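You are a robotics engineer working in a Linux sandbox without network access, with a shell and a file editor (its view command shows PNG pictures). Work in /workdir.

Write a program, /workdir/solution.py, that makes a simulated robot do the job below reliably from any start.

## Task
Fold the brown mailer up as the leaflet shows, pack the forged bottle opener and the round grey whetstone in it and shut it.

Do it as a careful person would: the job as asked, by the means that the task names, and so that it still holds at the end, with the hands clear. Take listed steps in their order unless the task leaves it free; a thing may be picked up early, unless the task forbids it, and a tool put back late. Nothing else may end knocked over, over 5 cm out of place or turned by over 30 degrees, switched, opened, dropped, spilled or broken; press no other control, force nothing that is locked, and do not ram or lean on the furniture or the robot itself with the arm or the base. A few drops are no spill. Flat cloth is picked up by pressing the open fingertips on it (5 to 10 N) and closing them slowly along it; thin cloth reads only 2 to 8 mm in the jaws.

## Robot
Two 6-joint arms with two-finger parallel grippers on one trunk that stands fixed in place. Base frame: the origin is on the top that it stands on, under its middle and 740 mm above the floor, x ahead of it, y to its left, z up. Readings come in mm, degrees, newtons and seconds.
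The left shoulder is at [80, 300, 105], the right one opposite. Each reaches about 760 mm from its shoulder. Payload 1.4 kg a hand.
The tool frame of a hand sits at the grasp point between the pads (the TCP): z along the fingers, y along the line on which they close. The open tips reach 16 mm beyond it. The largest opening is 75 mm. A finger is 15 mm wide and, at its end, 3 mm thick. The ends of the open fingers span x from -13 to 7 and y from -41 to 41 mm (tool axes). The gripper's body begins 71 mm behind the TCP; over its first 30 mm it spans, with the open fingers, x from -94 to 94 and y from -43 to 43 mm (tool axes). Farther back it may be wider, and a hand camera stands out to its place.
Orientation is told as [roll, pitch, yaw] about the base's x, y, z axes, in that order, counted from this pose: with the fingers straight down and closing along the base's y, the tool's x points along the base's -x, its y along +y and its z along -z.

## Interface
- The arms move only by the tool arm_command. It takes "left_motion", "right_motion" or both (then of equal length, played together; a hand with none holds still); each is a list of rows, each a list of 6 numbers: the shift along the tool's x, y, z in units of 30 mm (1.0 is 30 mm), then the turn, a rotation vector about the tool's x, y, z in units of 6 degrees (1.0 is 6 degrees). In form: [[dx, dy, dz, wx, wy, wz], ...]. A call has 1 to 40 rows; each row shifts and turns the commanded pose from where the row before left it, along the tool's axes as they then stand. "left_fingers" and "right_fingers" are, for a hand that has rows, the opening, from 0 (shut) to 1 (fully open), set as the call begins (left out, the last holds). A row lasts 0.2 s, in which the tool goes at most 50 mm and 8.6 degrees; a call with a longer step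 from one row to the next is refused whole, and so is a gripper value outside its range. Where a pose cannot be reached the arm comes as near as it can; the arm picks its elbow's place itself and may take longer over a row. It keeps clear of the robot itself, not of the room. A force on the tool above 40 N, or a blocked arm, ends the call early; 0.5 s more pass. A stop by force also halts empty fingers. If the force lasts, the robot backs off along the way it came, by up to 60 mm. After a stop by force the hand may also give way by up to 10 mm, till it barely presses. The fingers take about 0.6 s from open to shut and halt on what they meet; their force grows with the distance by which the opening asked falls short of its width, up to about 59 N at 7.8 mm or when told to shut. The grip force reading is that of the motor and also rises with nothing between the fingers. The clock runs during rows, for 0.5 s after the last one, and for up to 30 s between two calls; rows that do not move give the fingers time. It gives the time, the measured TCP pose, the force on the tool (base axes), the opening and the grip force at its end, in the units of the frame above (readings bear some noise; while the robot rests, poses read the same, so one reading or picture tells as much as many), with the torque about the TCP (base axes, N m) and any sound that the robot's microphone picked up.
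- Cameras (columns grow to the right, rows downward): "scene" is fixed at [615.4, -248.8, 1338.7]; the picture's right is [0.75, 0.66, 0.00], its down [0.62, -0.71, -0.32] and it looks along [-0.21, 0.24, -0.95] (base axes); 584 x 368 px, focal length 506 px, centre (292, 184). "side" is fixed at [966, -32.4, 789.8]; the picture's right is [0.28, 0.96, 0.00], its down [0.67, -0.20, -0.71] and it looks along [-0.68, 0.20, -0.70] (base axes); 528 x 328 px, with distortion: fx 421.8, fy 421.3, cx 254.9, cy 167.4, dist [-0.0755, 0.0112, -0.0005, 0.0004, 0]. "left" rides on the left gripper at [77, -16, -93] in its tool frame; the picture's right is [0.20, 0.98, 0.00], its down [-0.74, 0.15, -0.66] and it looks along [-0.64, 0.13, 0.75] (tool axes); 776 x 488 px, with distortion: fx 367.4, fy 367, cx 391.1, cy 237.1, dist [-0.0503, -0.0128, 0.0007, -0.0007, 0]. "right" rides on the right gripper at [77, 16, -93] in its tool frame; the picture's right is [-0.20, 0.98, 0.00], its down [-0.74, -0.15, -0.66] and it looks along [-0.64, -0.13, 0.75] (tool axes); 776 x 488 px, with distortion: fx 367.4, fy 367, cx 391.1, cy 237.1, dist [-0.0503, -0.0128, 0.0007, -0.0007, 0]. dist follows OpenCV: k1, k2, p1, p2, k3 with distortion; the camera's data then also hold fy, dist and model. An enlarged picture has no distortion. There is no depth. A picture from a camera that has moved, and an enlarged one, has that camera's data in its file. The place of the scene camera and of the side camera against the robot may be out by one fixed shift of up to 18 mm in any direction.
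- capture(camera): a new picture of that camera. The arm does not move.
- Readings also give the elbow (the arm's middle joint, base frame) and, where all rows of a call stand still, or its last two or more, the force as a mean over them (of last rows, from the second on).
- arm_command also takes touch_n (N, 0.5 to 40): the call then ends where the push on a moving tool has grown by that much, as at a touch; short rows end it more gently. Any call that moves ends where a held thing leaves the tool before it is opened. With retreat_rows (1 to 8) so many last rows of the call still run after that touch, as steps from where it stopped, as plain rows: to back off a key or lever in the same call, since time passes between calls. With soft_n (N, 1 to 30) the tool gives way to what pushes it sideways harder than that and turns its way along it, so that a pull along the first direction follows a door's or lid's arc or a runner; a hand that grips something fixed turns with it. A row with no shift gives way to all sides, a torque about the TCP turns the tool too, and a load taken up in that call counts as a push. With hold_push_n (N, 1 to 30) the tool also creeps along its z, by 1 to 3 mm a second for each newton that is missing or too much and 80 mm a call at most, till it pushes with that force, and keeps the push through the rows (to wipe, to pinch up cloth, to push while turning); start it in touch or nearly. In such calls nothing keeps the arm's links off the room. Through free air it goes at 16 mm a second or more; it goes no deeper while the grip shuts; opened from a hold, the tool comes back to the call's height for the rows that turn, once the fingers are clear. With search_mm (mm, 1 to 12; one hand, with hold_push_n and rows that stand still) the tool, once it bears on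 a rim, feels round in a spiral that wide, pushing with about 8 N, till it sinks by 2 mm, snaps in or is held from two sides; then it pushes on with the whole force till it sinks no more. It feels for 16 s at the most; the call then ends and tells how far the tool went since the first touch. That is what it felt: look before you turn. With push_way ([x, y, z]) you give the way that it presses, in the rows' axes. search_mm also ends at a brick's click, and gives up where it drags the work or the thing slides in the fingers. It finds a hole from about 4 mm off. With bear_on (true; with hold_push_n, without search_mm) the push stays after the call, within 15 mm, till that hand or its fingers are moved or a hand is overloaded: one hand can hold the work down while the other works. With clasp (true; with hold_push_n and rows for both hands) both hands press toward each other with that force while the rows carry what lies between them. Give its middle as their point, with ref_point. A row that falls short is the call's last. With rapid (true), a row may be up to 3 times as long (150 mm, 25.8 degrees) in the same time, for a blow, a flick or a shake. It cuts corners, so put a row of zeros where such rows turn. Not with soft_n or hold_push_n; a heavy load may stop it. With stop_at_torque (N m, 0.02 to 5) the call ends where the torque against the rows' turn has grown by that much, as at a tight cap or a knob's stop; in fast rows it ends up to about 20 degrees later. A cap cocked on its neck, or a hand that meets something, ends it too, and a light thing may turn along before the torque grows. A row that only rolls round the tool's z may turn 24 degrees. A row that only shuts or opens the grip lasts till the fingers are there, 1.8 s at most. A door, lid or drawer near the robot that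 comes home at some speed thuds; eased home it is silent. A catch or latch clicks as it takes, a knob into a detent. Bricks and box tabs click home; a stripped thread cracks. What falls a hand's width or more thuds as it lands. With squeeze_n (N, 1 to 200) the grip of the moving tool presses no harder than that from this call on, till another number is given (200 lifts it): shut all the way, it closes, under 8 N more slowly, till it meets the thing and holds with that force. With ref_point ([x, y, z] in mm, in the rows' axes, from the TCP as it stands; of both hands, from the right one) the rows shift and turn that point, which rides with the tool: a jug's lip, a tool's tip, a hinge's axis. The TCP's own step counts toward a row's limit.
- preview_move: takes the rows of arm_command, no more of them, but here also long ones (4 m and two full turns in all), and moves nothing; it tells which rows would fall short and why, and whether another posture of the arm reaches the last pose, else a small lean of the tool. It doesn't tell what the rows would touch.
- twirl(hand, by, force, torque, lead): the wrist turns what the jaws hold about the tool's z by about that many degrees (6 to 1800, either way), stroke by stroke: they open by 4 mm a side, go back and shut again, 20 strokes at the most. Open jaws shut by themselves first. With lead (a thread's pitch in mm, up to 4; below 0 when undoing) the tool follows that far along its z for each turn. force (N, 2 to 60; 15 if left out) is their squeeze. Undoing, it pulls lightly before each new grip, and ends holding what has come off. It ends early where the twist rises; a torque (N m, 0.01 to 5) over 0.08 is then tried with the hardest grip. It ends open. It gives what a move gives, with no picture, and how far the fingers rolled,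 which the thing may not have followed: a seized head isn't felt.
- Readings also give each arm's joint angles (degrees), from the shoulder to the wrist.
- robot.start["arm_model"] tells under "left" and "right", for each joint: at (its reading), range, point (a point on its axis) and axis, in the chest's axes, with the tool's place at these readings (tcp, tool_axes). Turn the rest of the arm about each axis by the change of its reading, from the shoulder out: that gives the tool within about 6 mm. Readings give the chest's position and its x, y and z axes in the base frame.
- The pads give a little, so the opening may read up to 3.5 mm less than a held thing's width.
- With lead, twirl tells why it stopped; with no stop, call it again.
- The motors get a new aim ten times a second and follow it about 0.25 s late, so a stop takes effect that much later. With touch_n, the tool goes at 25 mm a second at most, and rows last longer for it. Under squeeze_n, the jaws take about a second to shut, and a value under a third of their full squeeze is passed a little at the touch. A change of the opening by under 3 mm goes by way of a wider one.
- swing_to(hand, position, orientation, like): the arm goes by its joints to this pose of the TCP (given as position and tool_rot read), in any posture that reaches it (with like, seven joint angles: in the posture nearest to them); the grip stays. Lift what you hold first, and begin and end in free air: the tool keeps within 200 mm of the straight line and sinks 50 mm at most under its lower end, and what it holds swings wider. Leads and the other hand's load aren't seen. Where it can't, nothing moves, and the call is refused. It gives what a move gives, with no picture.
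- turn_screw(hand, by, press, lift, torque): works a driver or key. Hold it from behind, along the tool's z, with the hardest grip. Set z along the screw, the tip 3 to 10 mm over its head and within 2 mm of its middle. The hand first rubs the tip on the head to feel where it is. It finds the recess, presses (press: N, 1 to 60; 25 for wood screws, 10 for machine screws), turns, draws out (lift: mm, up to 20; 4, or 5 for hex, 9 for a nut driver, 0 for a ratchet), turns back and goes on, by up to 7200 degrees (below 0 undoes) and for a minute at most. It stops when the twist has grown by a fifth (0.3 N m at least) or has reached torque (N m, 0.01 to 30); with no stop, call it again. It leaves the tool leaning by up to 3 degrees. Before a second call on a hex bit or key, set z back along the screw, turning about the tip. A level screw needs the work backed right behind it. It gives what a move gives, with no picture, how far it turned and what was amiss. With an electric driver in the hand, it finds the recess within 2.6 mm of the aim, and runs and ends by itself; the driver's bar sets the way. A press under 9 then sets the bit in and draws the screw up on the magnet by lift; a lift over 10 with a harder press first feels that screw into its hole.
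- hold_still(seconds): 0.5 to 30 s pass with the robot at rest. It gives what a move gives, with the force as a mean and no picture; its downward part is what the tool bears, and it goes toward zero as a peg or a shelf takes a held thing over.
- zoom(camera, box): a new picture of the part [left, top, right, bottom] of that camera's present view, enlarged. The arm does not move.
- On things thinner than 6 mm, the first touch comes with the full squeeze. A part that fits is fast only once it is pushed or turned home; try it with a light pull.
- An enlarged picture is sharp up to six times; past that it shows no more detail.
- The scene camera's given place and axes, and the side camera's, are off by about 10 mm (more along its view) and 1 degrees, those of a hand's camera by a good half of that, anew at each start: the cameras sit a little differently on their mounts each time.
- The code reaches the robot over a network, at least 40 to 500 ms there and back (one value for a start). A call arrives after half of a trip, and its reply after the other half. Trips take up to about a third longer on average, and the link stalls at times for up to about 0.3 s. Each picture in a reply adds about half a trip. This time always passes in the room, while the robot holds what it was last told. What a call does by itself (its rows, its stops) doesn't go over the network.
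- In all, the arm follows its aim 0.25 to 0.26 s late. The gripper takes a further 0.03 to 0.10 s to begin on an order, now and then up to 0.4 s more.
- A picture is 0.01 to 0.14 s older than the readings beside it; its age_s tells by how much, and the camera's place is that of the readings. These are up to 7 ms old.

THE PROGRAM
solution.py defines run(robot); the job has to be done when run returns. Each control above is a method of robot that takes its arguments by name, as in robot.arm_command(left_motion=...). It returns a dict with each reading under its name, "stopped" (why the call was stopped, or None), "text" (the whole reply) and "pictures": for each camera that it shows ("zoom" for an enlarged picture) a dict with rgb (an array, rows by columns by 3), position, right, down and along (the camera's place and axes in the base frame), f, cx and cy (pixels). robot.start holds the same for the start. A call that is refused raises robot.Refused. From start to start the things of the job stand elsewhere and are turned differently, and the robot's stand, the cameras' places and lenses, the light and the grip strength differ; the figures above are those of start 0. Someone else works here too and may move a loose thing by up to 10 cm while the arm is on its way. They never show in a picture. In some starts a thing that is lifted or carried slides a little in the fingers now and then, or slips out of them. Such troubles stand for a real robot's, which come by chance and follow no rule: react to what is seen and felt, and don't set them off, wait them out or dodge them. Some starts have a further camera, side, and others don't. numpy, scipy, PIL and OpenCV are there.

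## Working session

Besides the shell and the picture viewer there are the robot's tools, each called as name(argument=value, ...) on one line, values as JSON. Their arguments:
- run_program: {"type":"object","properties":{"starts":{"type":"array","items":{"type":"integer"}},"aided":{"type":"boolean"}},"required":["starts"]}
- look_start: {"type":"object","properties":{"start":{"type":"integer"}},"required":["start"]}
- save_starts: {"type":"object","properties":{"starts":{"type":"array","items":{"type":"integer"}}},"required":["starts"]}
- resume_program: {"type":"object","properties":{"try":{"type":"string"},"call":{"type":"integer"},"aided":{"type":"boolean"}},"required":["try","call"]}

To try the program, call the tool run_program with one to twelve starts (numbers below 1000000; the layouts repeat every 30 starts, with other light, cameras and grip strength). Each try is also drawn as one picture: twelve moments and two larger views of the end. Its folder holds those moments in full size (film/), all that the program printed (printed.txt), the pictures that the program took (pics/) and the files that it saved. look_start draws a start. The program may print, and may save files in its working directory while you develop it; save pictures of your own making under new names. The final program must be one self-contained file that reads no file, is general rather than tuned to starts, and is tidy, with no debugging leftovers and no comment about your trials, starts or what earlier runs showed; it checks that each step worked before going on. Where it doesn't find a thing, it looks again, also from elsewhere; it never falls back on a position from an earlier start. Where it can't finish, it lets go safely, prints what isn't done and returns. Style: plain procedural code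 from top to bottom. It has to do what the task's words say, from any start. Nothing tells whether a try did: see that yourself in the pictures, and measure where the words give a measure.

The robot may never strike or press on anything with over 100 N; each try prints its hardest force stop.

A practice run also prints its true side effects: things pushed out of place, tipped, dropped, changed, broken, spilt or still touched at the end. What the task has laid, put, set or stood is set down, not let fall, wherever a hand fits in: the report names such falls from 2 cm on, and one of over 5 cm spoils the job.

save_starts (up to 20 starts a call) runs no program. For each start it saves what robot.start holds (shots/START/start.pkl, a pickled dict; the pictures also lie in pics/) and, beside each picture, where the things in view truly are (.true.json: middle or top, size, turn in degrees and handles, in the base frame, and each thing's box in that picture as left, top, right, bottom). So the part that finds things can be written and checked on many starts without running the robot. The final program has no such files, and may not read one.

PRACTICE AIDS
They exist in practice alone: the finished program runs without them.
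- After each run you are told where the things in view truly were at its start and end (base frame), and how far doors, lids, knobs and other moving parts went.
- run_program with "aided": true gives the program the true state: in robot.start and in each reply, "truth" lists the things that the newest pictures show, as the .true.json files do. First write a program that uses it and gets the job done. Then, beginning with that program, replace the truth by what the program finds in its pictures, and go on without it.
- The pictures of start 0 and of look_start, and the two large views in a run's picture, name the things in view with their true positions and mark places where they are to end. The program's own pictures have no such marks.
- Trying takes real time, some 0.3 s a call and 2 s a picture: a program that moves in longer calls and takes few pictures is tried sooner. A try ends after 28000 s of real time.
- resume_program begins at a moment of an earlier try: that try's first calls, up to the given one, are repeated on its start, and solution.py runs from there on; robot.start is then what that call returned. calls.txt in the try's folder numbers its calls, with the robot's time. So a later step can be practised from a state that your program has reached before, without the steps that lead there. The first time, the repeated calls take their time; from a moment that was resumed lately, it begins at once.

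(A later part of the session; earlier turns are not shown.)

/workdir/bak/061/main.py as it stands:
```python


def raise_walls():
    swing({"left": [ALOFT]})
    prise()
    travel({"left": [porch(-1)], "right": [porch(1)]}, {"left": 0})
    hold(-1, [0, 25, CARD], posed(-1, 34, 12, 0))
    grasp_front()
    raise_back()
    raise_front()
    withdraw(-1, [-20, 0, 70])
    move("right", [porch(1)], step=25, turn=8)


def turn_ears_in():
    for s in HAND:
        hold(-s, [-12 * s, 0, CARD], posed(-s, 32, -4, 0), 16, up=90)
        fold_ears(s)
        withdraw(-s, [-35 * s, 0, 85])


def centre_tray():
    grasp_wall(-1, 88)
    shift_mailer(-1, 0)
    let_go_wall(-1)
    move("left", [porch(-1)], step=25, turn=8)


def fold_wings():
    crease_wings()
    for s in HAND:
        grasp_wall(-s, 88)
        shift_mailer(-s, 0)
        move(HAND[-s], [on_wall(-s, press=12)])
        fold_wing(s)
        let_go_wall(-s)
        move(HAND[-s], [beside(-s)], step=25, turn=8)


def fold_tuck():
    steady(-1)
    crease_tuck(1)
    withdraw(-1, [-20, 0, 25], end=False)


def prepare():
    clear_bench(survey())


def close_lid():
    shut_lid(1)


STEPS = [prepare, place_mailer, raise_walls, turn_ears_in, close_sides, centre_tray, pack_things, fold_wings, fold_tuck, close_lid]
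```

```bash
cd /workdir; cat dev/arm.py dev/see.py dev/main.py
```

```text
# The arms: joint ranges, stiffness (N mm per radian) and link lengths.
SIDE = {"left": 1, "right": -1}
RANGE = np.array([[-148, 173], [-88, 118], [2, 175], [-88, 88], [2, 178], [-118, 118]], float)
STIFFNESS = np.array([80, 80, 80, 10, 10, 10]) * 1e3
UPPER, FORE, FORE_BEND, WRIST, TOOL = 264.0, 252.24, np.radians(13.76), 74.0, np.array([44.1, 0, 165.9])
UP, TIP = np.array([0, 0, 1.0]), np.array([0, 0, 16.0])
FINGER = [(16, -5, 5, 0, 2.5), (0, -13, 7, 0, 4.5), (-10, -24, 7, 0, 6.5), (-20, -35, 7, 0, 10),
          (-35, -52, 8, 0, 16.5), (-57, -85, 10, 0, 26)]
state = {}


def about(i, angle):
    """Rotation about the x, y or z axis, in radians."""
    m, j, k = np.eye(3), (i + 1) % 3, (i + 2) % 3
    m[j, j] = m[k, k] = np.cos(angle)
    m[k, j], m[j, k] = np.sin(angle), -np.sin(angle)
    return m


def turn_of(matrix):
    """Rotation vector in degrees."""
    return np.degrees(Rotation.from_matrix(matrix).as_rotvec())


def forward(hand, joints):
    """Place and axes of the TCP."""
    s, q = SIDE[hand], np.radians(joints)
    a, b, c = q[1], q[1] + q[2] - FORE_BEND, q[1] + q[2] + q[3]
    swing = about(2, -s * q[0])
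    wrist = swing @ [20 + UPPER * np.sin(a) + FORE * np.sin(b) + WRIST * np.sin(c), 0,
                     UPPER * np.cos(a) + FORE * np.cos(b) + WRIST * np.cos(c)] + [60, 300 * s, 105]
    axes = swing @ about(1, c) @ about(0, -s * (q[4] - np.pi / 2)) @ about(2, -s * q[5])
    return wrist + axes @ TOOL, axes


def inverse(hand, place, axes):
    """Joint angles for a pose of the TCP, and by how much they stay within reach."""
    s = SIDE[hand]
    w = place - axes @ TOOL - [60, 300 * s, 105]
    swing = np.arctan2(w[1], w[0])
    m = about(2, -swing) @ axes
    pitch = np.arctan2(m[0, 2], m[2, 2]) % (2 * np.pi)
    r, z = np.hypot(w[0], w[1]) - 20 - WRIST * np.sin(pitch), w[2] - WRIST * np.cos(pitch)
    bend = np.arccos(np.clip((r * r + z * z - UPPER ** 2 - FORE ** 2) / (2 * UPPER * FORE), -1, 1))
    lift = np.arctan2(r, z) - np.arctan2(FORE * np.sin(bend), UPPER + FORE * np.cos(bend))
    q = np.degrees([-s * swing, lift, bend + FORE_BEND, pitch - lift - bend - FORE_BEND,
                    np.pi / 2 - s * np.arcsin(np.clip(-m[1, 2], -1, 1)), -s * np.arctan2(m[1, 0], m[1, 1])])
    return q, min(np.min(q - RANGE[:, 0]), np.min(RANGE[:, 1] - q), UPPER + FORE - np.hypot(r, z))


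def jacobian(hand, joints, point):
    """Shift of a point of the tool (mm) and the tool's turn (degrees) for one degree of each joint."""
    place, axes = forward(hand, joints)
    columns = []
    for step in np.eye(6) * 0.01:
        p, r = forward(hand, joints + step)
        d = r @ axes.T
        columns.append(np.r_[p + r @ point - place - axes @ point, np.degrees([d[2, 1], d[0, 2], d[1, 0]])] / 0.01)
    return np.array(columns).T


def call(name, **arguments):
    """One call to the robot; keeps the newest readings and counts the clicks that it hears."""
    try:
        reply = getattr(state["robot"], name)(**arguments)
    except state["robot"].Refused as refusal:
        raise Stuck("a call was refused: %s" % refusal)
    if "left_position" in reply:
        state["reply"] = reply
        state["clicks"] += reply["text"].count("click")
    return reply


def joints_read(hand):
    return np.delete(np.array(state["reply"][hand + "_joint angles"], float), 2)


def joints_now(hand):
    """The joint readings, refined by the pose reading."""
    reply = state["reply"]
    axes = Rotation.from_euler("xyz", reply[hand + "_tool_rot"], degrees=True).as_matrix() @ np.diag([-1.0, 1, -1])
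    q = joints_read(hand)
    p, r = forward(hand, q)
    slope = jacobian(hand, q, np.zeros(3))
    miss = np.r_[reply[hand + "_position"] - p, turn_of(axes @ r.T)]
    weight = np.diag([1, 1, 1, 4, 4, 4]) / 0.3 ** 2
    return q + np.linalg.solve(slope.T @ weight @ slope + np.eye(6) / 0.12 ** 2, slope.T @ weight @ miss)


def offsets(hand):
    """By how much the true joint angles differ from their readings."""
    return state["belief"][3:9] if hand == "left" else state["belief"][9:15]


def box_frame():
    x, y, yaw = state["belief"][:3]
    return np.array([x, y, 0.0]), spin(UP, yaw)


def width(hand):
    return state["reply"][hand + "_width"]


def hand_pose(hand, point=TIP):
    """Where a point of the tool truly is, and the tool's axes, in the box's frame."""
    p, r = forward(hand, joints_now(hand) + offsets(hand))
    centre, frame = box_frame()
    return frame.T @ (p + r @ point - centre), frame.T @ r


def pose(place, axes, point=TIP, push=(0, 0, 0)):
    """A waypoint in the box's frame: that point of the tool at that place, pushing with that force."""
    return np.array(place, float), axes, np.array(point, float), np.array(push, float)


def pointing(z, x):
    """Tool axes with the fingers along z and the camera's side toward x."""
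    z = unit(z)
    x = unit(np.array(x, float) - z * np.dot(x, z))
    return np.stack([x, np.cross(z, x), z], 1)


def solve(hand, waypoint):
    """Joint readings at a waypoint, the extra aim that gives its push, and the room left in reach."""
    place, axes, point, push = waypoint
    centre, frame = box_frame()
    q, room = inverse(hand, centre + frame @ (place - axes @ point), frame @ axes)
    extra = np.zeros(6)
    if push.any():
        extra = np.degrees(np.degrees(jacobian(hand, q, point)[:3].T @ (frame @ push)) / STIFFNESS)
    q = q - offsets(hand)
    return q, extra, min(room, inverse(hand, *forward(hand, q + extra))[1])


def within_range(hand, waypoint, extra):
    """Joint readings for a waypoint. At the end of a joint's range the point stays in place and the tool turns."""
    q, _, room = solve(hand, waypoint)
    low, high = RANGE[:, 0] + 1 - extra, RANGE[:, 1] - 1 - extra
    if room < -25:
        raise Stuck("the %s arm cannot reach that far" % hand)
    if np.all((low < q) & (q < high)):
        return q
    place, axes = forward(hand, q)

    def miss(x):
        p, r = forward(hand, x)
        return np.r_[p - place + (r - axes) @ waypoint[2], turn_of(r @ axes.T) / 2]

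    print("   RANGE", hand, q)
    return least_squares(miss, np.clip(q, low + 0.1, high - 0.1), bounds=(low, high), xtol=1e-4).x


def trace(hand, waypoints, step, turn):
    """Joint goals and extra aims, one for each row, along straight lines through the waypoints."""
    p, r = forward(hand, state["goal"][hand] + offsets(hand))
    centre, frame = box_frame()
    p, r, had, out = frame.T @ (p - centre), frame.T @ r, state["extra"][hand], []
    for place, axes, point, push in waypoints:
        start, rotation = p + r @ point, turn_of(axes @ r.T)
        extra = solve(hand, (place, axes, point, push))[1]
        count = int(np.ceil(max(np.linalg.norm(place - start) / step, np.linalg.norm(rotation) / turn,
                                np.abs(extra - had).max() / 2.5, 1)))
        for t in np.arange(1, count + 1) / count:
            between = pose(start + t * (place - start), Rotation.from_rotvec(np.radians(rotation * t)).as_matrix() @ r, point)
            out.append((within_range(hand, between, had + t * (extra - had)), had + t * (extra - had)))
        p, r, had = place - axes @ point, axes, extra
    return out


def take_stock(hand):
    """Takes the measured pose as the commanded one, as the robot does at the start and after a stop."""
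    q = joints_now(hand)
    state["goal"][hand], state["aim"][hand] = q, forward(hand, q)
    state["extra"][hand], state["lead"][hand] = np.zeros(6), np.zeros(6)


def play(plans, fingers=None, rest=0, retries=1, **options):
    """Runs joint goals on one or both arms, leading each joint by its friction. After a jolt it goes on once."""
    fingers, count = fingers or {}, max(len(plan) for plan in plans.values())
    aims = {}
    for hand, plan in plans.items():
        plan = plan or [(state["goal"][hand], state["extra"][hand])]
        at, lead, aims[hand] = joints_now(hand), state["lead"][hand], []
        if state["extra"][hand].any():
            at = state["goal"][hand]
        for q, extra in plan + plan[-1:] * (max(count, 1) - len(plan)):
            moving = np.abs(q - at) > 0.1
            lead = np.where(moving, np.sign(q - at), lead)
            at = np.where(moving, q, at)
            aims[hand].append(np.clip(q + extra + lead * state["slack"][hand] + state["bias"][hand],
                                      RANGE[:, 0] + 0.5, RANGE[:, 1] - 0.5))
        state["goal"][hand], state["extra"][hand], state["lead"][hand] = *plan[-1], lead
    rows = {hand: [] for hand in plans}
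    for i in range(max(count, 1)):
        ends = {hand: forward(hand, aims[hand][i]) for hand in plans}
        parts = max(int(max(np.linalg.norm(ends[h][0] - state["aim"][h][0]) / 48,
                            np.linalg.norm(turn_of(state["aim"][h][1].T @ ends[h][1])) / 8.4)) + 1 for h in plans)
        for hand in plans:
            (p, r), (p1, r1) = state["aim"][hand], ends[hand]
            rotation = turn_of(r.T @ r1) / parts
            for _ in range(parts):
                rows[hand].append([float(v) for v in np.r_[r.T @ (p1 - p) / parts / 30, rotation / 6]])
                r = r @ Rotation.from_rotvec(np.radians(rotation)).as_matrix()
            state["aim"][hand] = ends[hand]
    for hand in plans:
        rows[hand] += [[0.0] * 6] * rest
    for first in range(0, len(rows[hand]), 40):
        arguments = {h + "_motion": rows[h][first:first + 40] for h in plans}
        arguments.update({h + "_fingers": float(np.clip(mm / 75, 0, 1)) for h, mm in fingers.items()})
        reply = call("arm_command", **arguments, **options)
        if reply["stopped"] or "out of reach" in reply["text"]:
            why = reply["stopped"] or "out of reach"
            nearly = all(np.linalg.norm(reply[hand + "_position"] - forward(hand, state["goal"][hand])[0]) < 14 for hand in plans)
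            if "touch_n" in options or not reply["stopped"] and nearly:
                for hand in plans:
                    take_stock(hand)
                return
            left_go, jolted = "left the tool" in why, "passed its limit" in why
            plans = {hand: plans.get(hand) or [(state["goal"][hand], state["extra"][hand])] for hand in (SIDE if jolted else plans)}
            for hand in plans:
                take_stock(hand)
            if left_go and state["carrying"]:
                raise Stuck("the %s slipped out of the fingers" % state["carrying"][0])
            if not left_go and not (jolted and retries):
                raise Stuck("a move was stopped: " + why[:90])
            done = max(min(range(len(plan)), key=lambda i: np.abs(plan[i][0] - state["goal"][hand]).max()) for hand, plan in plans.items())
            return play({hand: plan[min(done, len(plan) - 1):] for hand, plan in plans.items()}, fingers, rest, retries - jolted, **options)


def move(hand, waypoints, opening=None, step=20, turn=6, rest=0, **options):
    """Moves one hand along straight lines; step and turn are those of a row of 0.2 s."""
    play({hand: trace(hand, waypoints, step, turn)}, None if opening is None else {hand: opening}, rest, **options)


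def swing(goals, fingers=None):
    """Moves hands through free air to lists of joint angles."""
    plans = {}
    for hand, stations in goals.items():
        q, plans[hand] = state["goal"][hand], []
        for goal in np.array(stations, float):
            count = int(np.abs((goal - q) / [5, 5, 6, 7, 7, 8]).max()) + 2
            plans[hand] += [(q + (goal - q) * t, np.zeros(6)) for t in np.arange(1, count + 1) / count]
            q = goal
    play(plans, fingers)


def travel(waypoints, fingers=None):
    """Moves hands through free air, joint by joint."""
    swing({hand: [within_range(hand, waypoint, 0) for waypoint in way] for hand, way in waypoints.items()}, fingers)


class Stuck(Exception):
    """A step that cannot be done."""


def finger_points(opening, side):
    """Corners of one finger in the tool's frame, section by section."""
    return np.array([[(x, side * (opening / 2 + y), z) for x in (x0, x1) for y in (y0, y1)] for z, x0, x1, y0, y1 in FINGER], float)


def tool_view(hand):
    """A new picture of a hand's camera, with the camera's place in the tool's frame."""
    pic = dict(call("capture", camera=hand)["pictures"][hand])
    s = SIDE[hand]
    u, _, v = np.linalg.svd([[0.2028 * s, 0.9792, 0], [-0.7390, 0.1531 * s, -0.6561], [-0.6425, 0.1331 * s, 0.7547]])
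    pic["right"], pic["down"], pic["along"] = u @ v
    pic["position"] = np.array([77.3, -15.7 * s, -93.2])
    return moved(pic, *state["mount"][hand], np.zeros(3))


def find_tip(pic, opening, side):
    """The middle of the last few pixels of a fingertip that is seen against the card."""
    tip, root = project(pic, [[3, side * (opening / 2 + 1.5), 16], [3, side * (opening / 2 + 4.5), -10]])[0]
    corner, ahead = tip.astype(int) - [60, 40], unit(tip - root)
    part = tint(cv2.GaussianBlur(pic["rgb"], (0, 0), 0.7))[corner[1]:corner[1] + 115, corner[0]:corner[0] + 120]
    warmth = cv2.GaussianBlur(part[..., 0] + part[..., 1] + part[..., 2], (0, 0), 1.0)
    level = (np.percentile(warmth, 3) + np.percentile(warmth, 60)) / 2
    blob = cv2.morphologyEx((warmth < level).astype(np.uint8), cv2.MORPH_OPEN, np.ones((5, 5), np.uint8))
    count, labels, stats, _ = cv2.connectedComponentsWithStats(blob)
    if count < 2:
        return None
    points = np.argwhere(labels == 1 + np.argmax(stats[1:, 4]))[:, ::-1]
    end = points[np.argsort(points @ ahead)[-30:]].mean(0) + corner
    size = 4
    grid = (np.stack(np.meshgrid(*[np.arange(-16 * size, 16 * size + 1) / size] * 2), -1) + end)
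    bright = sample(pic["rgb"].astype(np.float32), grid) @ np.array([0.6, 0.4, 0], np.float32)
    bright = cv2.GaussianBlur(bright, (0, 0), 2.0)
    near = np.linalg.norm(grid - end + 7 * ahead, axis=-1) < 3
    dark, light = np.median(bright[near]), np.median(bright[(grid - end) @ ahead > 7])
    if light < 1.25 * dark:
        return None
    blob = cv2.morphologyEx((bright < (dark + light) / 2).astype(np.uint8), cv2.MORPH_OPEN, np.ones((13, 13), np.uint8))
    labels = cv2.connectedComponents(blob)[1]
    points = grid[labels == np.median(labels[near])]
    return points[np.argsort(points @ ahead)[-70 * size * size:]].mean(0)


def find_mount(hand):
    """Finds how a hand's camera sits, from its open fingertips over the card."""
    state["mount"][hand] = np.eye(3), np.zeros(3)
    pic, opening = tool_view(hand), 75.0
    tips = [find_tip(pic, opening, side) for side in (-1, 1)]
    if tips[0] is None or tips[1] is None:
        return False
    marks = np.array([[TIP_MARK[0], side * (opening / 2 + TIP_MARK[1]), TIP_MARK[2]] for side in (-1, 1)])
    spread, x = np.array([0.4, 0.4, 0.4, 6, 6, 6]), np.zeros(6)

    def mount(x):
        turn = Rotation.from_rotvec(np.radians(x[:3])).as_matrix()
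        return turn, x[3:] + pic["position"] - turn @ pic["position"]

    def miss(x):
        return np.r_[(project(moved(pic, *mount(x), np.zeros(3)), marks)[0] - tips).ravel() / 0.5, x / spread]

    fit = least_squares(miss, x)
    state["mount"][hand] = mount(fit.x)
    return np.sum(fit.fun ** 2) < 60


TIP_MARK = (3.3, 1.8, 15.8)


def finger_mask(pic, opening):
    """Where the hand's own fingers are in its picture."""
    mask = np.zeros(pic["rgb"].shape[:2], np.uint8)
    for side in (-1, 1):
        sections = project(pic, finger_points(opening, side))[0]
        for a, b in zip(sections[:-1], sections[1:]):
            cv2.fillConvexPoly(mask, cv2.convexHull(np.clip(np.r_[a, b], -3000, 3000).astype(np.int32)), 1)
    mask[int(0.8 * len(mask)):] = 1
    return cv2.dilate(mask, np.ones((17, 17), np.uint8))


def doubt(place=0.0, yaw=0.0):
    """Allows that the box has moved by about that much."""
    state["spread"][:3, :3] += np.diag([place, place, yaw]) ** 2


def look(hand, loose=None, reaches=(24, 12, 6, 4, 3), share=0.35):
    """Fits the mailer in a hand's picture; corrects the box's place, the arm's offsets and the loose folds."""
    pic = tool_view(hand)
    block, q = finger_mask(pic, width(hand)), joints_now(hand)
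    own = slice(3, 9) if hand == "left" else slice(9, 15)
    change = np.abs(q - state["looked"][hand]).max()
    state["spread"][own, own] += np.eye(6) * (0.1 + 0.01 * min(change, 60)) ** 2
    state["looked"][hand] = q
    tip, axes = hand_pose(hand)
    slope, frame = np.zeros((6, 15)), box_frame()[1]
    arm = jacobian(hand, q + offsets(hand), TIP)
    slope[:3, own], slope[3:, own] = frame.T @ arm[3:], frame.T @ arm[:3]
    slope[3:, :2], slope[2, 2], slope[3:, 2] = -frame.T[:, :2], -1, -np.radians(np.cross(UP, tip))
    expected = slope @ state["spread"] @ slope.T
    sd = np.sqrt(np.diag(expected))
    fit = fit_view(moved(pic, axes, tip - axes @ TIP, np.zeros(3)), state["folds"], loose or {},
                   2 * sd[:3] + 0.5, 2 * sd[3:] + 1.5, tip, reaches, block)
    if fit is None or fit["good"] < 40 or fit["share"] < share:
        return None
    gain = state["spread"] @ slope.T @ np.linalg.inv(expected + fit["cover"][:6, :6] + np.diag([0.1] * 3 + [0.2] * 3) ** 2)
    state["belief"] += gain @ fit["change"][:6]
    state["spread"] = (np.eye(15) - gain @ slope) @ state["spread"]
    state["folds"] = fit["folds"]
    return fit


def see(hand, loose=None):
    """Looks; where the mailer isn't as expected, looks again with more doubt."""
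    fit = look(hand, loose)
    if fit is None:
        doubt(15, 5)
        fit = look(hand, {name: 2 * spread for name, spread in (loose or {}).items()}, WIDE)
    if fit is None:
        raise Stuck("the mailer does not look as it should")


def confirm(hand, name, least, loose):
    """Checks that a panel stays folded at least that far."""
    see(hand, {**loose, name: UNSURE})
    if fold(name) < least:
        raise Stuck("the %s panel stands at only %.0f degrees" % (name.rstrip("+-"), fold(name)))


def begin(robot):
    state.update(robot=robot, reply=robot.start, belief=np.zeros(15), folds={}, calibrated=set(), things={}, carrying=None, clicks=0,
                 spread=np.diag([15.0, 15, 2] + [0.7, 1, 1, 2.5, 2.5, 2.5] * 2) ** 2)
    state["shift"] = {camera: np.zeros(3) for camera in ("scene", "side") if camera in robot.start["pictures"]}
    state["not at"], state["ring side"] = {OPENER: [], STONE: []}, 1
    for key in ("goal", "aim", "extra", "lead", "slack", "bias", "mount", "looked"):
        state[key] = {}
    for hand in SIDE:
        q = joints_now(hand)
        state["goal"][hand], state["looked"][hand], state["aim"][hand] = q, q, forward(hand, q)
        for key in ("extra", "lead", "bias"):
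            state[key][hand] = np.zeros(6)
        state["slack"][hand] = np.array([0.33, 0.75, 0.5, 0.33, 0.5, 0.5])
        state["mount"][hand] = np.eye(3), np.zeros(3)


def centre_tray():
    grasp_wall(-1, 88)
    let_go_wall(-1)
    move("left", [porch(-1)], step=25, turn=8)


def let_go():
    """Sets down what is carried, opens the fingers, draws the hands back along them and raises the arms."""
    if state["carrying"]:
        (name, hand), state["carrying"] = state["carrying"], None
        place, axes = hand_pose(hand)
        state["things"][name][:2] = from_box(*place[:2])
        if width(hand) > JAWS[name][1]:
            with suppress(Stuck):
                move(hand, [pose([*place[:2], 0], axes)], step=5, touch_n=10)
    for s, hand in HAND.items():
        place, axes = hand_pose(hand)
        with suppress(Stuck):
            move(hand, [pose(place, axes)])
        with suppress(Stuck):
            grip(hand, width(hand) + 14)
            if place[2] < 230:
                move(hand, [pose(place - 60 * axes[:, 2] + up * UP, axes) for up in (0, 25)], step=15)
        with suppress(Stuck):
            if fold("back") > 30 and np.linalg.norm(place[:2]) < 230:
                move(hand, [aside(s)], step=25, turn=8)
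    swing({hand: [ALOFT] for hand in SIDE}, dict.fromkeys(SIDE, 40))


def find_again(unsure):
    """Finds the mailer anew from above, and with the hands' cameras how these panels stand."""
    for camera in state["shift"]:
        found, score = find_mailer(picture(camera), state["belief"][:2], 180, state["belief"][2] + np.arange(-42, 43, 3))
        print("   again", camera, found, score)
        if score > 0.25:
            state["belief"][:3] = found
            break
    doubt(10, 4)
    if state["folds"]:
        travel({HAND[s]: [aside(s), beside(s)] for s in HAND})
        loose = {"front": 6, "back": 6, **dict.fromkeys(unsure, UNSURE)}
        if not any([look(hand, loose, WIDE) for hand in SIDE]):
            raise Stuck("the mailer does not look as it should")


def attempt(step, arguments, unsure):
    """Does a step. Where it goes wrong, frees the hands, takes a new look and tries again."""
    for again in range(4):
        try:
            if again:
                find_again(unsure)
            step(*arguments)
            return True
        except Stuck as trouble:
            print("Trouble: %s." % trouble); say("RETRY")
            with suppress(Stuck):
                let_go()
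    return False


# What is done, by which function with which arguments, and the panels that it folds.
STEPS = [
    ("find the things", survey, [], []),
    ("set the bottle opener aside", clear_away, [OPENER], []),
    ("set the whetstone aside", clear_away, [STONE], []),
    ("slide the mailer into place", place_mailer, [], []),
    ("lift the front wall", prise, [], ["front"]),
    ("raise the front and back walls", raise_walls, [], ["back", "front"]),
    ("turn the right ears in", fold_ears, [1], ["front ear+", "back ear+"]),
    ("turn the left ears in", fold_ears, [-1], ["front ear-", "back ear-"]),
    ("lock the right side wall", close_side, [1], ["outer+", "top+", "inner+"]),
    ("lock the left side wall", close_side, [-1], ["outer-", "top-", "inner-"]),
    ("set the tray straight", centre_tray, [], []),
    ("pack the bottle opener", pack, [OPENER], []),
    ("pack the whetstone", pack, [STONE], []),
    ("crease the lid's wings", crease_wings, [], ["wing+", "wing-"]),
    ("fold the right wing in", fold_wing, [1], ["wing+"]),
    ("fold the left wing in", fold_wing, [-1], ["wing-"]),
    ("fold the tuck", crease_tuck, [1], ["tuck"]),
    ("shut the lid", shut_lid, [1], ["lid", "tuck"]),
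]


def run(robot):
    begin(robot)
    for i, (_, *step) in enumerate(STEPS):
        if not attempt(*step):
            print("Not done: %s." % "; ".join(text for text, *_ in STEPS[i:]))
            return
    with suppress(Stuck):
        travel({HAND[s]: [aside(s)] for s in HAND})
    print("The mailer is folded, packed and shut.")
```

```bash
cd /workdir; cat dev/dbg.py dev/e30.py dev/rng.sh dev/ov.sh; dev/rng.sh 063_start68 96 150 190
```

```text
# ---- development only ----
import os, builtins, pickle, copy, base64, zlib, time as _time
np.set_printoptions(precision=1, suppress=True, linewidth=220)
_LOG = open('log.txt', 'w'); _D = {'n': 0, 'log': [], 'truth': {}, 'looks': 0}
def print(*a): builtins.print(*a, file=_LOG, flush=True)
def _note(r):
    for t in r.get('truth') or []: _D['truth'][t['name'].replace('brown mailer ', '')] = dict(t, n=_D['n'])
_call = call
def call(name, **a):
    r = _call(name, **a); _D['n'] += 1; _note(r)
    rem = [l for l in r['text'].split('\n') if l and not l.startswith(('stops so far', 'time', 'left_', 'right_', 'chest', 'left joints', 'right joints'))] if name == 'arm_command' else []
    if rem: print('   REMARK', _D['n'], rem)
    _D['log'].append([_D['n'], name, {k: v for k, v in r.items() if k != 'pictures'}, snap()])
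    if len(_D['log']) % 10 == 0: dump()
    return r
def snap(): return copy.deepcopy({k: v for k, v in state.items() if k != 'robot'} | {'reply': {k: v for k, v in state['reply'].items() if k not in ('pictures', 'truth', 'arm_model')}})
def dump(): pickle.dump(_D['log'], open('log.pkl', 'wb'))
TN = {'front wall': 'front', 'back wall': 'back', 'lid': 'lid', 'tuck flap': 'tuck'}
for _s, _t in (('right', '+'), ('left', '-')):
    for _a, _b in (('outer wall', 'outer'), ('wall top', 'top'), ('inner wall', 'inner'), ('front ear', 'front ear'), ('back ear', 'back ear'), ('lid wing', 'wing')):
        TN[_s + ' ' + _a] = _b + _t
def true_folds(): return {TN[k]: t['now'] for k, t in _D['truth'].items() if k in TN}
def true_box(): b = _D['truth']['brown mailer']; return np.array([*b['centre'][:2], b['yaw']])
def say(tag='', *hands):
    out = [tag, '#%d' % _D['n'], 't%.0f' % state['reply']['time']]
    for h in hands:
        p, r = hand_pose(h); out += [h[0].upper(), p.round().astype(int), 'w%.0f' % width(h), 'off', (p - hand_goal(h)).round().astype(int)]
    if 'brown mailer' in _D['truth']:
        b = _D['truth']['brown mailer']
        out += ['| box', true_box().astype(int), b['centre'][2], b['tilt'], ' '.join('%s%s=%.0f' % ('' if t['n'] == _D['n'] else '~', TN[k].replace('front ear', 'fe').replace('back ear', 'be'), t['now']) for k, t in _D['truth'].items() if k in TN and abs(t['now']) > 0.9)]
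    print(*out)
def mark(name): _D['log'][-1][3] = snap(); print('MARK', name, _D['n']); dump()
def restore(robot, blob):
    _D['n'], s, _D['truth'] = pickle.loads(zlib.decompress(base64.b64decode(blob))); state.update({'clicks': 0, **s}); state['robot'] = robot
_look = look
def look(hand, *a, **k):
    fit = _look(hand, *a, **k)
    _D['log'][-1][3] = snap()
    if fit is None: print('   look', hand, _D['n'], 'FAILED'); return None
    im = fit['camera']['rgb'][:, :, ::-1].copy()
    for u, g in zip(*fit['marks']): cv2.circle(im, (int(round(u[0] * 16)), int(round(u[1] * 16))), 18, (0, 255, 0) if g else (0, 0, 255), -1, cv2.LINE_AA, 4)
    cv2.putText(im, '%d %s' % (_D['n'], hand), (5, 24), 0, 0.8, (0, 255, 255), 2); cv2.imwrite('fit_%03d.jpg' % _D['n'], im)
    loose = (a[0] if a else k.get('loose')) or {}
    print('   look', hand, _D['n'], 'good', fit['good'], '%.2f' % fit['share'], 'chg', fit['change'][:6], 'box', state['belief'][:3], 'dq', offsets(hand), ' '.join('%s=%.0f(%.0f)' % (n, fit['folds'][n], s) for n, s in zip(loose, fit['sd'][6:])))
    return fit
def shot(*a, **k): pass
def force(h):
    q = joints_now(h); dq = state['goal'][h] + state['extra'][h] - q
    return box_frame()[1].T @ np.linalg.lstsq(np.degrees(jacobian(h, q, TIP)[:3]).T[:5] / STIFFNESS[:5, None], np.radians(dq)[:5], rcond=None)[0]
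def fine(t):
    F = true_folds()
    if 'top' + t in F: print('       ', ' '.join('%s=%.1f' % (k, F[k + t]) for k in ('outer', 'top', 'inner')), 'grip', state['reply'][HAND[1 if t == '+' else -1] + '_grip_force'], state['reply'][HAND[1 if t == '+' else -1] + '_width'])
def things_true():
    return ' '.join('%s %s z%d t%d'%(k[-6:],np.r_[t['centre'][:2],t['yaw']].astype(int),t['centre'][2],t.get('tilt',0)) for k,t in _D['truth'].items() if k[-6:] in('opener','tstone'))
FROM,TO=None,99
def trial():
    for i in range(state.get('step',0) if FROM is None else FROM,min(TO,len(STEPS))):
        ok=attempt(*STEPS[i][1:])
        if not ok: print('Not done:',STEPS[i][0]); return
        state['step']=i+1; say('DONE '+STEPS[i][0]); print('    ',things_true(),state['things']); mark('s%d'%(i+1))
#!/bin/bash
# rng.sh RUNDIR FROM TO [WIDTH] [names of folds to drop]
awk -v a=$2 -v b=$3 '{ if (match($0,/#[0-9]+/)) n=substr($0,RSTART+1,RLENGTH-1)+0; else if ($1=="look") n=$3+0; else if ($1=="REMARK") n=$2+0; if (n>=a && n<=b) print }' /workdir/runs/$1/log.txt | grep -vE "^MARK|stops so far: [0-9], the hardest at [0-9]+ N'\]|^    [a-zA-Z ]|^Traceback" | sed -E "s/ chg \[[^]]*\]//; s/ dq \[[^]]*\]//; s/ ~[a-z]+[-+]?=[-0-9]+//g; s/ (${5:-zz})[-+]?=[-0-9]+//g; s/ [a-z]+[-+]?=-?[0-2]( |$)/ /g; s/ [a-z]+[-+]?=-?[0-2]( |$)/ /g; s/ t[0-9]+ / /; s/np.float..//g; s/ 2.0 0//; s/ +/ /g; s/\[ /[/g; s/ box / /; s/good //" | cut -c1-${4:-130}
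#!/bin/bash
# overview of a run
for d in /workdir/runs/$1*; do echo "== $(basename $d) $(grep -E "^MARK s[0-9]" $d/log.txt | awk '{printf "%s:%s ",substr($2,2),$3}')"; grep -E "REMARK|FAILED|Trouble|Error|RANGE|Not done" $d/log.txt | grep -v "left the tool" | sed -E "s/np.float64//; s/ \| box.*//; s/ hand out of reach, approached as far as the arm can//; s/<run_path>.//; s/look ([lr])[a-z]+ ([0-9]+) FAILED/\1\2F/; s/REMARK ([0-9]+) \['heard: ([a-z, ]*).*/\1 \2/; s/REMARK ([0-9]+) .*stopped in row [0-9]+ \(([lr]).*passed its limit.*/\1 \2STOP/; s/REMARK ([0-9]+) ..([lr]).*would meet (the [a-z']+ [a-z]+).*short by ([0-9.]+).*/\1 \2 meets \3 \4/; s/RANGE ([lr]).*/\1RANGE/; s/Trouble: (the )?/!/" | uniq | cut -c1-110 | tr '\n' ';' | sed 's/  */ /g' | cut -c1-${2:-420}; echo; done
 look right 96 372 0.72 [229.6 2.7 -89. ] front=22(1)
prised #96 R [49 -61 45] w75 off [1 -2 1] | [237 4 -88] front=22
DONE lift the front wall #96 | [237 4 -88] front=22
 look left 99 504 0.76 [232.4 2.8 -90. ] 
 look right 102 381 0.45 [234.8 6.5 -89.7] front=20(0)
met #103 R [18 -84 12] w40 off [1 2 -1] | [237 4 -88] front=22
drawn #104 R [18 -73 34] w40 off [1 1 0] | [237 4 -88] front=43
drawn #105 R [20 -44 54] w40 off [-5 -8 3] | [237 4 -88] front=78
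gripped #108 R [23 -59 35] w3 off [-2 -1 2] | [237 3 -88] front=80
nearer #110 R [22 -83 36] w3 off [-3 7 3] | [209 3 -89] 2.0 1 front=90
 look left 112 570 0.72 [204.7 6.8 -90.8] 
cranked #114 R [24 82 131] w3 off [-1 -17 1] L [-52 84 3] w0 off [-2 2 1] | [266 4 -88] 54.0 94 front=27 back=94
left #115 R [26 85 132] w3 off [1 -14 1] | [269 3 -89] 54.0 94 front=26 back=94
over #116 R [26 112 126] w3 off [1 -10 6] | [283 3 -89] 52.0 107 front=19 back=107
over #117 R [24 144 108] w3 off [-1 2 4] | [300 3 -89] 44.0 127 front=3 back=127
over #118 R [24 155 94] w3 off [-1 -3 6] | [303 2 -90] 38.0 137 back=136 
over #119 R [25 160 91] w3 off [0 -5 13] | [304 2 -90] 37.0 139 front=-3 back=138 outer+=-3
flat #121 R [17 -48 41] w3 off [-8 2 8] | [211 9 -89] 4.0 3 front=89 back=71
 look left 124 376 0.55 [243.5 9. -90.3] back=69(1) lid=0(2)
free #127 | [250 4 -87] front=43 back=70
 look right 128 647 0.63 [248.2 4.2 -89.3] front=43(1) back=70(0)
free #128 | [250 4 -87] front=43 back=70
over #130 R [35 -19 21] w40 off [10 -20 -14] | [264 2 -80] front=81 back=71
 look right 133 FAILED
 look right 134 464 0.57 [260.2 -1.1 -80.8] front=45(1)
Trouble: the front panel stands at only 45 degrees.
RETRY #134 | [266 2 -79] front=44 back=71
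 again scene [260.2 3.9 -77.8] 0.8712867
 look left 146 883 0.75 [267.5 0.3 -80.1] front=44(1) back=70(1)
 look right 147 925 0.81 [266.5 0. -80.3] front=44(1) back=70(1)
 look left 150 469 0.70 [263.8 -0.8 -79.6] 
```

```bash
cd /workdir; ls bak/061; diff <(sed -n '/^def raise_front/,/^def fold_ear(/p' bak/061/fold.py) <(sed -n '/^def raise_front/,/^def fold_ear(/p' dev/fold.py); diff <(sed -n '/^def behind_front/,/^def cranked/p' bak/061/fold.py) <(sed -n '/^def behind_front/,/^def cranked/p' dev/fold.py); for s in 60 63 64 68 70 72 73 74 76 78 84; do echo $s $(grep -E "^over #.* R .*" runs/063_start$s/log.txt | sed -n 5p | cut -c1-150); done; for d in runs/061_*; do echo $d $(grep -E "^over #.* R .*" $d/log.txt | sed -n 5p | cut -c1-150); done
```

```text
an.py
arm.py
build.py
carry.py
clear.py
dbg.py
dry.py
e1.py
e10.py
e11.py
e12.py
e13.py
e14.py
e15.py
e16.py
e17.py
e18.py
e19.py
e2.py
e20.py
e21.py
e22.py
e23.py
e24.py
e25.py
e26.py
e27.py
e28.py
e29.py
e3.py
e30.py
e31.py
e32.py
e4.py
e5.py
e6.py
e7.py
e8.py
e9.py
find.py
fit.py
fit_old.py
fold.py
ft.py
job.py
kin.py
lib0.py
main.py
model.py
model_old.py
opt.py
pack.py
rep.py
see.py
selfc.py
selffit.py
sheet.py
sim.py
util.py
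vt.py
where.py
9c9
<     look("right", {"front": 8}); say("front", "right")
---
>     confirm("right", "front", 58, {}); say("front", "right")
35c35,48
<     look("right", {"front": 10, "back": 8}); say("free"); shot("free", (500, -100, 200))
---
>     confirm("right", "back", 55, {"front": 10}); say("free"); shot("free", (500, -100, 200))
> 
> 
> def raise_walls():
>     travel({HAND[s]: [porch(s)] for s in HAND}, {"left": 0})
>     if fold("back") < 55:
>         hold(-1, [0, 25, CARD], posed(-1, 34, 12, 0))
>         grasp_front()
>         raise_back()
>     else:
>         hold(-1, [-60, 22, CARD], posed(-1, 30, -3, 0), up=90)
>     raise_front()
>     withdraw(-1, [-20, 0, 70])
>     move("right", [porch(1)], step=25, turn=8)
15c15
<     look("right", {"front": 5})
---
>     see("right", {"front": 5})
60 over #134 t252 R [22 -2 38] w40 off [-3 -3 2] | box [246 4 -90] 2.0 0 back=71 fe-=-1 front=135 fe+=-1
63 over #143 t256 R [22 -8 32] w40 off [-3 -9 -3] | box [248 7 -91] 2.0 0 front=134 back=71
64 over #179 t369 R [23 -7 33] w40 off [-2 -8 -2] | box [249 10 -85] 2.0 0 front=131 back=71
68 over #130 t225 R [ 35 -19 21] w40 off [ 10 -20 -14] | box [264 2 -80] 2.0 0 front=81 back=71
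70 over #142 t240 R [22 -7 33] w40 off [-3 -8 -2] | box [238 6 -88] 2.0 0 front=135 back=71
72 over #143 t306 R [23 -6 34] w40 off [-2 -8 -1] | box [245 7 -89] 2.0 0 front=134 back=71
73 over #169 t327 R [ 35 -20 22] w40 off [ 10 -21 -13] | box [263 1 -81] 2.0 0 back=71 front=81
74 over #188 t254 R [ 35 -16 23] w40 off [ 10 -17 -13] | box [257 -3 -81] 2.0 0 back=71 front=80
76 over #142 t253 R [22 -6 35] w40 off [-3 -7 -1] | box [239 4 -88] 2.0 0 front=131 back=71
78 over #134 t249 R [ 25 -10 30] w40 off [ 0 -11 -5] | box [249 6 -89] 2.0 0 front=131 back=71
84 over #143 t245 R [21 -1 39] w40 off [-4 -2 3] | box [264 0 -87] 2.0 0 fe+=-1 front=135 back=71 fe-=-1
runs/061_start14 over #177 t242 R [22 -5 32] w39 off [-3 -6 -3] | box [235 -2 -91] 2.0 0 back=71 front=135
runs/061_start16
runs/061_start18
runs/061_start2 over #140 t271 R [23 -3 35] w40 off [-2 -4 0] | box [260 0 -91] 2.0 0 fe+=-1 back=71 front=135 fe-=-1
runs/061_start21 over #152 t292 R [23 -5 35] w40 off [-2 -6 -1] | box [242 7 -89] 2.0 0 front=135 back=71
runs/061_start24 over #141 t248 R [20 -3 37] w41 off [-5 -4 2] | box [254 3 -90] 2.0 0 fe+=-2 front=136 back=71 fe-=-2
runs/061_start27 over #149 t252 R [22 -8 32] w40 off [-3 -9 -3] | box [250 3 -90] 2.0 0 front=131 back=71
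runs/061_start28 over #126 t261 R [22 -4 35] w40 off [-3 -5 -1] | box [257 5 -87] 2.0 0 front=134 back=70
```

```bash
cd /workdir; cat dev/job.py
```

```text
# The mailer's place (x, y, yaw) while it is flat and once its walls are up, and where its middle stays while it is turned.
BENCH, STAND = np.array([230.0, 4, -90]), np.array([252.0, 4, -90])
TURNING_SPOT, MIDDLE = np.array([236.0, 4]), np.array([0, 40.0, 0])
ALOFT = [0, -5, 62, 70, 90, 0]
HAND = {1: "right", -1: "left"}
TAG = {1: "+", -1: "-"}
X, Y = np.array([1.0, 0, 0]), np.array([0, 1.0, 0])


def to_box(point):
    centre, frame = box_frame()
    return frame.T @ (np.array(point, float) - centre)


def hand_goal(hand):
    """Where the fingertips were last sent, in the box's frame."""
    place, axes = forward(hand, state["goal"][hand] + offsets(hand))
    return to_box(place + axes @ TIP)


def wrapped(degrees):
    return (degrees + 180) % 360 - 180


def leaning(toward, tilt, camera):
    """Tool axes with the hand leaning that way from upright, and its camera on the given side."""
    return spin(np.cross(UP, toward), tilt) @ pointing(-UP, camera)


def posed(s, out, back, camera):
    """Tool axes of the hand on side s, leaning outward and toward the lid; its camera is outward (0) or in front (90)."""
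    lean = np.array([s * out, back, 1e-9])
    return leaning(lean * [1, 1, 0] + 1e-9 * X, np.hypot(out, back), spin(UP, -s * camera) @ X * s)


def facing(hand, place, tilt=12, roll=60):
    """Tool axes at a place for a hand that leans toward its own shoulder, its camera rolled aside."""
    back = unit((to_box([60, 300 * SIDE[hand], 0]) - place) * [1, 1, 0])
    return leaning(back, tilt, spin(UP, roll * SIDE[hand]) @ back)


def both(waypoints, step=20, turn=6, **options):
    """Moves several hands at once along straight lines."""
    play({hand: trace(hand, way, step, turn) for hand, way in waypoints.items()}, **options)


def grip(hand, opening, squeeze=200, rest=2):
    play({hand: []}, {hand: opening}, rest, squeeze_n=squeeze)


def lift(*hands, by=40):
    """Takes the strain out of the arms where they stand, then lifts the hands."""
    ways = {}
    for hand in hands:
        place, axes = hand_pose(hand)
        ways[hand] = [pose(place, axes, push=(0, 0, -4))] if state["extra"][hand].any() else []
        ways[hand] += [pose(place + 4 * UP, axes), pose(place + by * UP, axes)]
    both(ways, step=12)


def bear_down(spots, force):
    """Sets fingertips on the card: {hand: (place, axes)}."""
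    both({hand: [pose(place + 12 * UP, axes)] for hand, (place, axes) in spots.items()})
    both({hand: [pose(place - UP, axes), pose(place - UP, axes, push=-force * UP)] for hand, (place, axes) in spots.items()}, step=5)


def rise():
    """Takes both hands straight up, above all that stands on the table, and ahead of their shoulders."""
    ways = {}
    for hand in SIDE:
        place, axes = hand_pose(hand)
        back = facing(hand, place, 0, 0)[:, 0]
        stations = [(z, spin(np.cross(UP, back), tilt) @ axes) for z, tilt in ((140, 8), (220, 24), (320, 44))]
        ways[hand] = [pose([*place[:2], z], leaned) for z, leaned in stations if place[2] < 200]
    both(ways, step=30)
    swing({hand: [ALOFT] for hand in SIDE})


def on_card(point, margin=14):
    ring = point[:2] + margin * np.array([(np.cos(a), np.sin(a)) for a in np.arange(12) * np.pi / 6] + [(0, 0)])
    return np.any([inside(name, ring, 0.1) for name in NAMES], 0).all()


def slide(grips, goal):
    """Slides the flat mailer toward (x, y, yaw) under one fingertip or two: {hand: point of the card}."""
    force, creep = 8.0, 1.2
    bear_down({hand: (p, facing(hand, p)) for hand, p in grips.items()}, force)
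    middle, angle = np.mean(list(grips.values()), 0), wrapped(goal[2] - state["belief"][2])
    shift = to_box([*goal[:2], 0] + spin(UP, goal[2]) @ middle) - middle
    count = int(max(np.linalg.norm(shift) / 14, abs(angle) / 4)) + 2
    ways = {}
    for hand, p in grips.items():
        path = [middle + t * shift + spin(UP, t * angle) @ (p - middle) - UP for t in np.linspace(0, creep, count + 1)]
        ways[hand] = [pose(b, facing(hand, b), push=force * (0.5 * unit(b - a + 1e-6) - UP)) for a, b in zip(path, path[1:])]
    both(ways, step=50, turn=30)
    lift(*grips)
    state["belief"][:3] = goal
    find_flat(grips)


def find_flat(hands):
    """Finds the flat mailer again near where it was thought to be, under these hands."""
    expected = state["belief"][:3].copy()
    for camera in ["scene", *hands]:
        found, _ = find_mailer(picture(camera), expected, 130, expected[2] + np.arange(-40, 41, 2))
        if found is not None:
            state["belief"][:3] = found
            doubt(12, 3)
            if any(look(hand, reaches=WIDE, share=0.55) for hand in hands):
                if camera == "scene":
                    state["shift"][camera][:2] += state["belief"][:2] - found[:2]
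                return
    raise Stuck("the mailer is not where it was expected")


def hover(grips):
    """Brings hands over points of the flat card, looks, and shuts the fingers."""
    known = {hand: hand in state["calibrated"] for hand in grips}
    travel({hand: [pose(p + 45 * UP, facing(hand, p))] for hand, p in grips.items()}, {hand: 0 if known[hand] else 75 for hand in grips})
    state["calibrated"] |= {hand for hand in grips if not known[hand] and find_mount(hand)}
    if not any([look(hand, reaches=WIDE, share=0.55) for hand in grips]):
        find_flat(grips)
    if not all(known.values()):
        play({hand: [] for hand in grips}, {hand: 0 for hand in grips}, 2)


def spot_for(yaw):
    """The mailer's place when its middle is on the turning spot."""
    return np.r_[TURNING_SPOT - (spin(UP, yaw) @ MIDDLE)[:2], yaw]


def elbow_room(hand, point):
    """How freely a hand works at a point: neither too near the robot nor too far from it."""
    reach = np.linalg.norm(to_box([60, 300 * SIDE[hand], 0]) - point)
    return min(reach - 200, 520 - reach, np.linalg.norm(to_box([10, 0, 0]) - point) - 160, 60)


def best_spot(hands):
    """The hand and the point of the flat card at which it works most freely."""
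    options = [(hand, np.array([x, y, CARD])) for hand in hands for x in (-75, 0, 75) for y in (-85, -20, 40, 90, 160)]
    return max(options, key=lambda option: elbow_room(*option) - np.linalg.norm(option[1] - MIDDLE) / 4)


def place_mailer():
    """Slides the flat mailer in front of the robot and turns its lid away from it."""
    for _ in range(12):
        miss = BENCH - state["belief"][:3]
        miss[2] = wrapped(miss[2])
        goal = spot_for(state["belief"][2])
        if np.linalg.norm(miss[:2]) < 14 and abs(miss[2]) < 4:
            return
        if np.linalg.norm(goal[:2] - state["belief"][:2]) > (35 if abs(miss[2]) > 20 else 65):
            hand, point = best_spot(SIDE)
            grips = {hand: point}
            swing({other: [ALOFT] for other in SIDE if other != hand})
        elif abs(miss[2]) > 20:
            stroke = miss[2] / np.ceil((abs(miss[2]) - 8) / 55)
            across = spin(UP, 90 - 0.58 * stroke - state["belief"][2]) @ X * 125
            middles = sorted((np.array([x, y, CARD]) for x in range(-40, 41, 5) for y in range(-10, 81, 5)), key=lambda p: np.linalg.norm(p - MIDDLE))
            middle = next(p for p in middles if on_card(p + across) and on_card(p - across))
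            grips, goal = {"left": middle + across, "right": middle - across}, spot_for(state["belief"][2] + stroke)
        else:
            grips, goal = {HAND[s]: np.array([128.0 * s, 35, CARD]) for s in HAND}, BENCH
        hover(grips)
        slide(grips, goal)
        say("slid")
    raise Stuck("the mailer would not slide into place")


def fold(name):
    return state["folds"].get(name, 0.0)


def on_panel(name, folds, x, y, off=0.0):
    """The point that lies that far off a panel's outer face, and the panel's axes, at these folds."""
    turns, shifts = panel_frames({**state["folds"], **folds})
    i = NAMES.index(name)
    return turns[i] @ [x, y, -off] + shifts[i], turns[i]


def prise():
    """Lifts the front wall off the table: one finger pins the base, the other holds the wall's edge by friction."""
    hand, flat, length, peak = "right", leaning(X, 12, X), 58.6, 58
    side, inset, level, skew = np.sign(flat[1, 1]), 12.0, CARD, 0.0

    def rolled(roll, opening, back=0, force=0):
        axes = spin(-X, roll + skew) @ flat
        return pose([45, inset - 52.5, level - 1] - back * axes[:, 2], axes, TIP + side * opening / 2 * Y, -force * UP)

    def edge(angle):
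        run, rise = inset + length * np.cos(np.radians(angle)), length * np.sin(np.radians(angle))
        return np.hypot(run, rise), np.degrees(np.arctan2(rise, run))

    def touched(roll, finger):
        move(hand, [rolled(roll, 75, 3), rolled(roll, 75), rolled(roll, 75, 0, 10)], step=5, turn=3, rest=1)
        return hand_pose(hand, TIP + finger * side * 38.5 * Y)[0][2]

    if fold("front") >= 19:
        return
    swing({"left": [ALOFT]})
    travel({hand: [rolled(-2, 75, 70), rolled(-2, 75, 25)]}, {hand: 75})
    see(hand, {"front": 8})
    for attempt in range(6):
        angle = max(fold("front"), 0)
        if angle >= 19:
            say("prised", hand)
            return
        inset = np.sqrt(70.5 ** 2 - (length * np.sin(np.radians(angle))) ** 2) - length * np.cos(np.radians(angle))
        (span, slope), (end_span, end_slope) = edge(angle), edge(peak)
        start = max(slope - 10, -2.5 - 0.5 * (attempt % 2))
        end, narrow = start + end_slope - slope, np.cos(np.radians(slope - start))
        move(hand, [rolled(start, 75, 25), rolled(start, 75, 8)], step=10)
        see(hand, {"front": 8})
        if angle < 3:
            table, card = touched(-8, -1), touched(4, 1)
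            level, skew = card, np.degrees((table - card + CARD) / 77)
            print("   touched", round(table, 1), round(card, 1), round(skew, 1))
            move(hand, [rolled(start, 75, 4)])
        move(hand, [rolled(start, 75), rolled(start, 75, 0, 13)], step=5)
        say("  landed %.1f" % start, hand)
        move(hand, [rolled(start, span * narrow, 0, 13)], 45, rest=7, squeeze_n=11)
        say("  pinched %.1f" % (span * narrow), hand)
        move(hand, [rolled(start, span * narrow, 0, 22)], 45, rest=1, squeeze_n=15)
        say("  pinched %.1f" % (span * narrow), hand)
        move(hand, [rolled(start + k * (end - start), (span + k * k * (end_span - span)) * narrow, 0, 22) for k in (0.25, 0.5, 0.75, 1)], turn=2.5, rest=5)
        say("  rolled %.1f" % (end_span * narrow), hand)
        move(hand, [rolled(end, 75, 0, 15)], 75, rest=1, squeeze_n=200)
        move(hand, [rolled(end, 75, -1, 3), rolled(end - 10, 75, 25)], step=10)
        doubt(2, 1)
        state["folds"]["front"] = max(fold("front"), 14)
        see(hand, {"front": 12})
    if fold("front") < 15:
        raise Stuck("the front wall would not come off the table")
```

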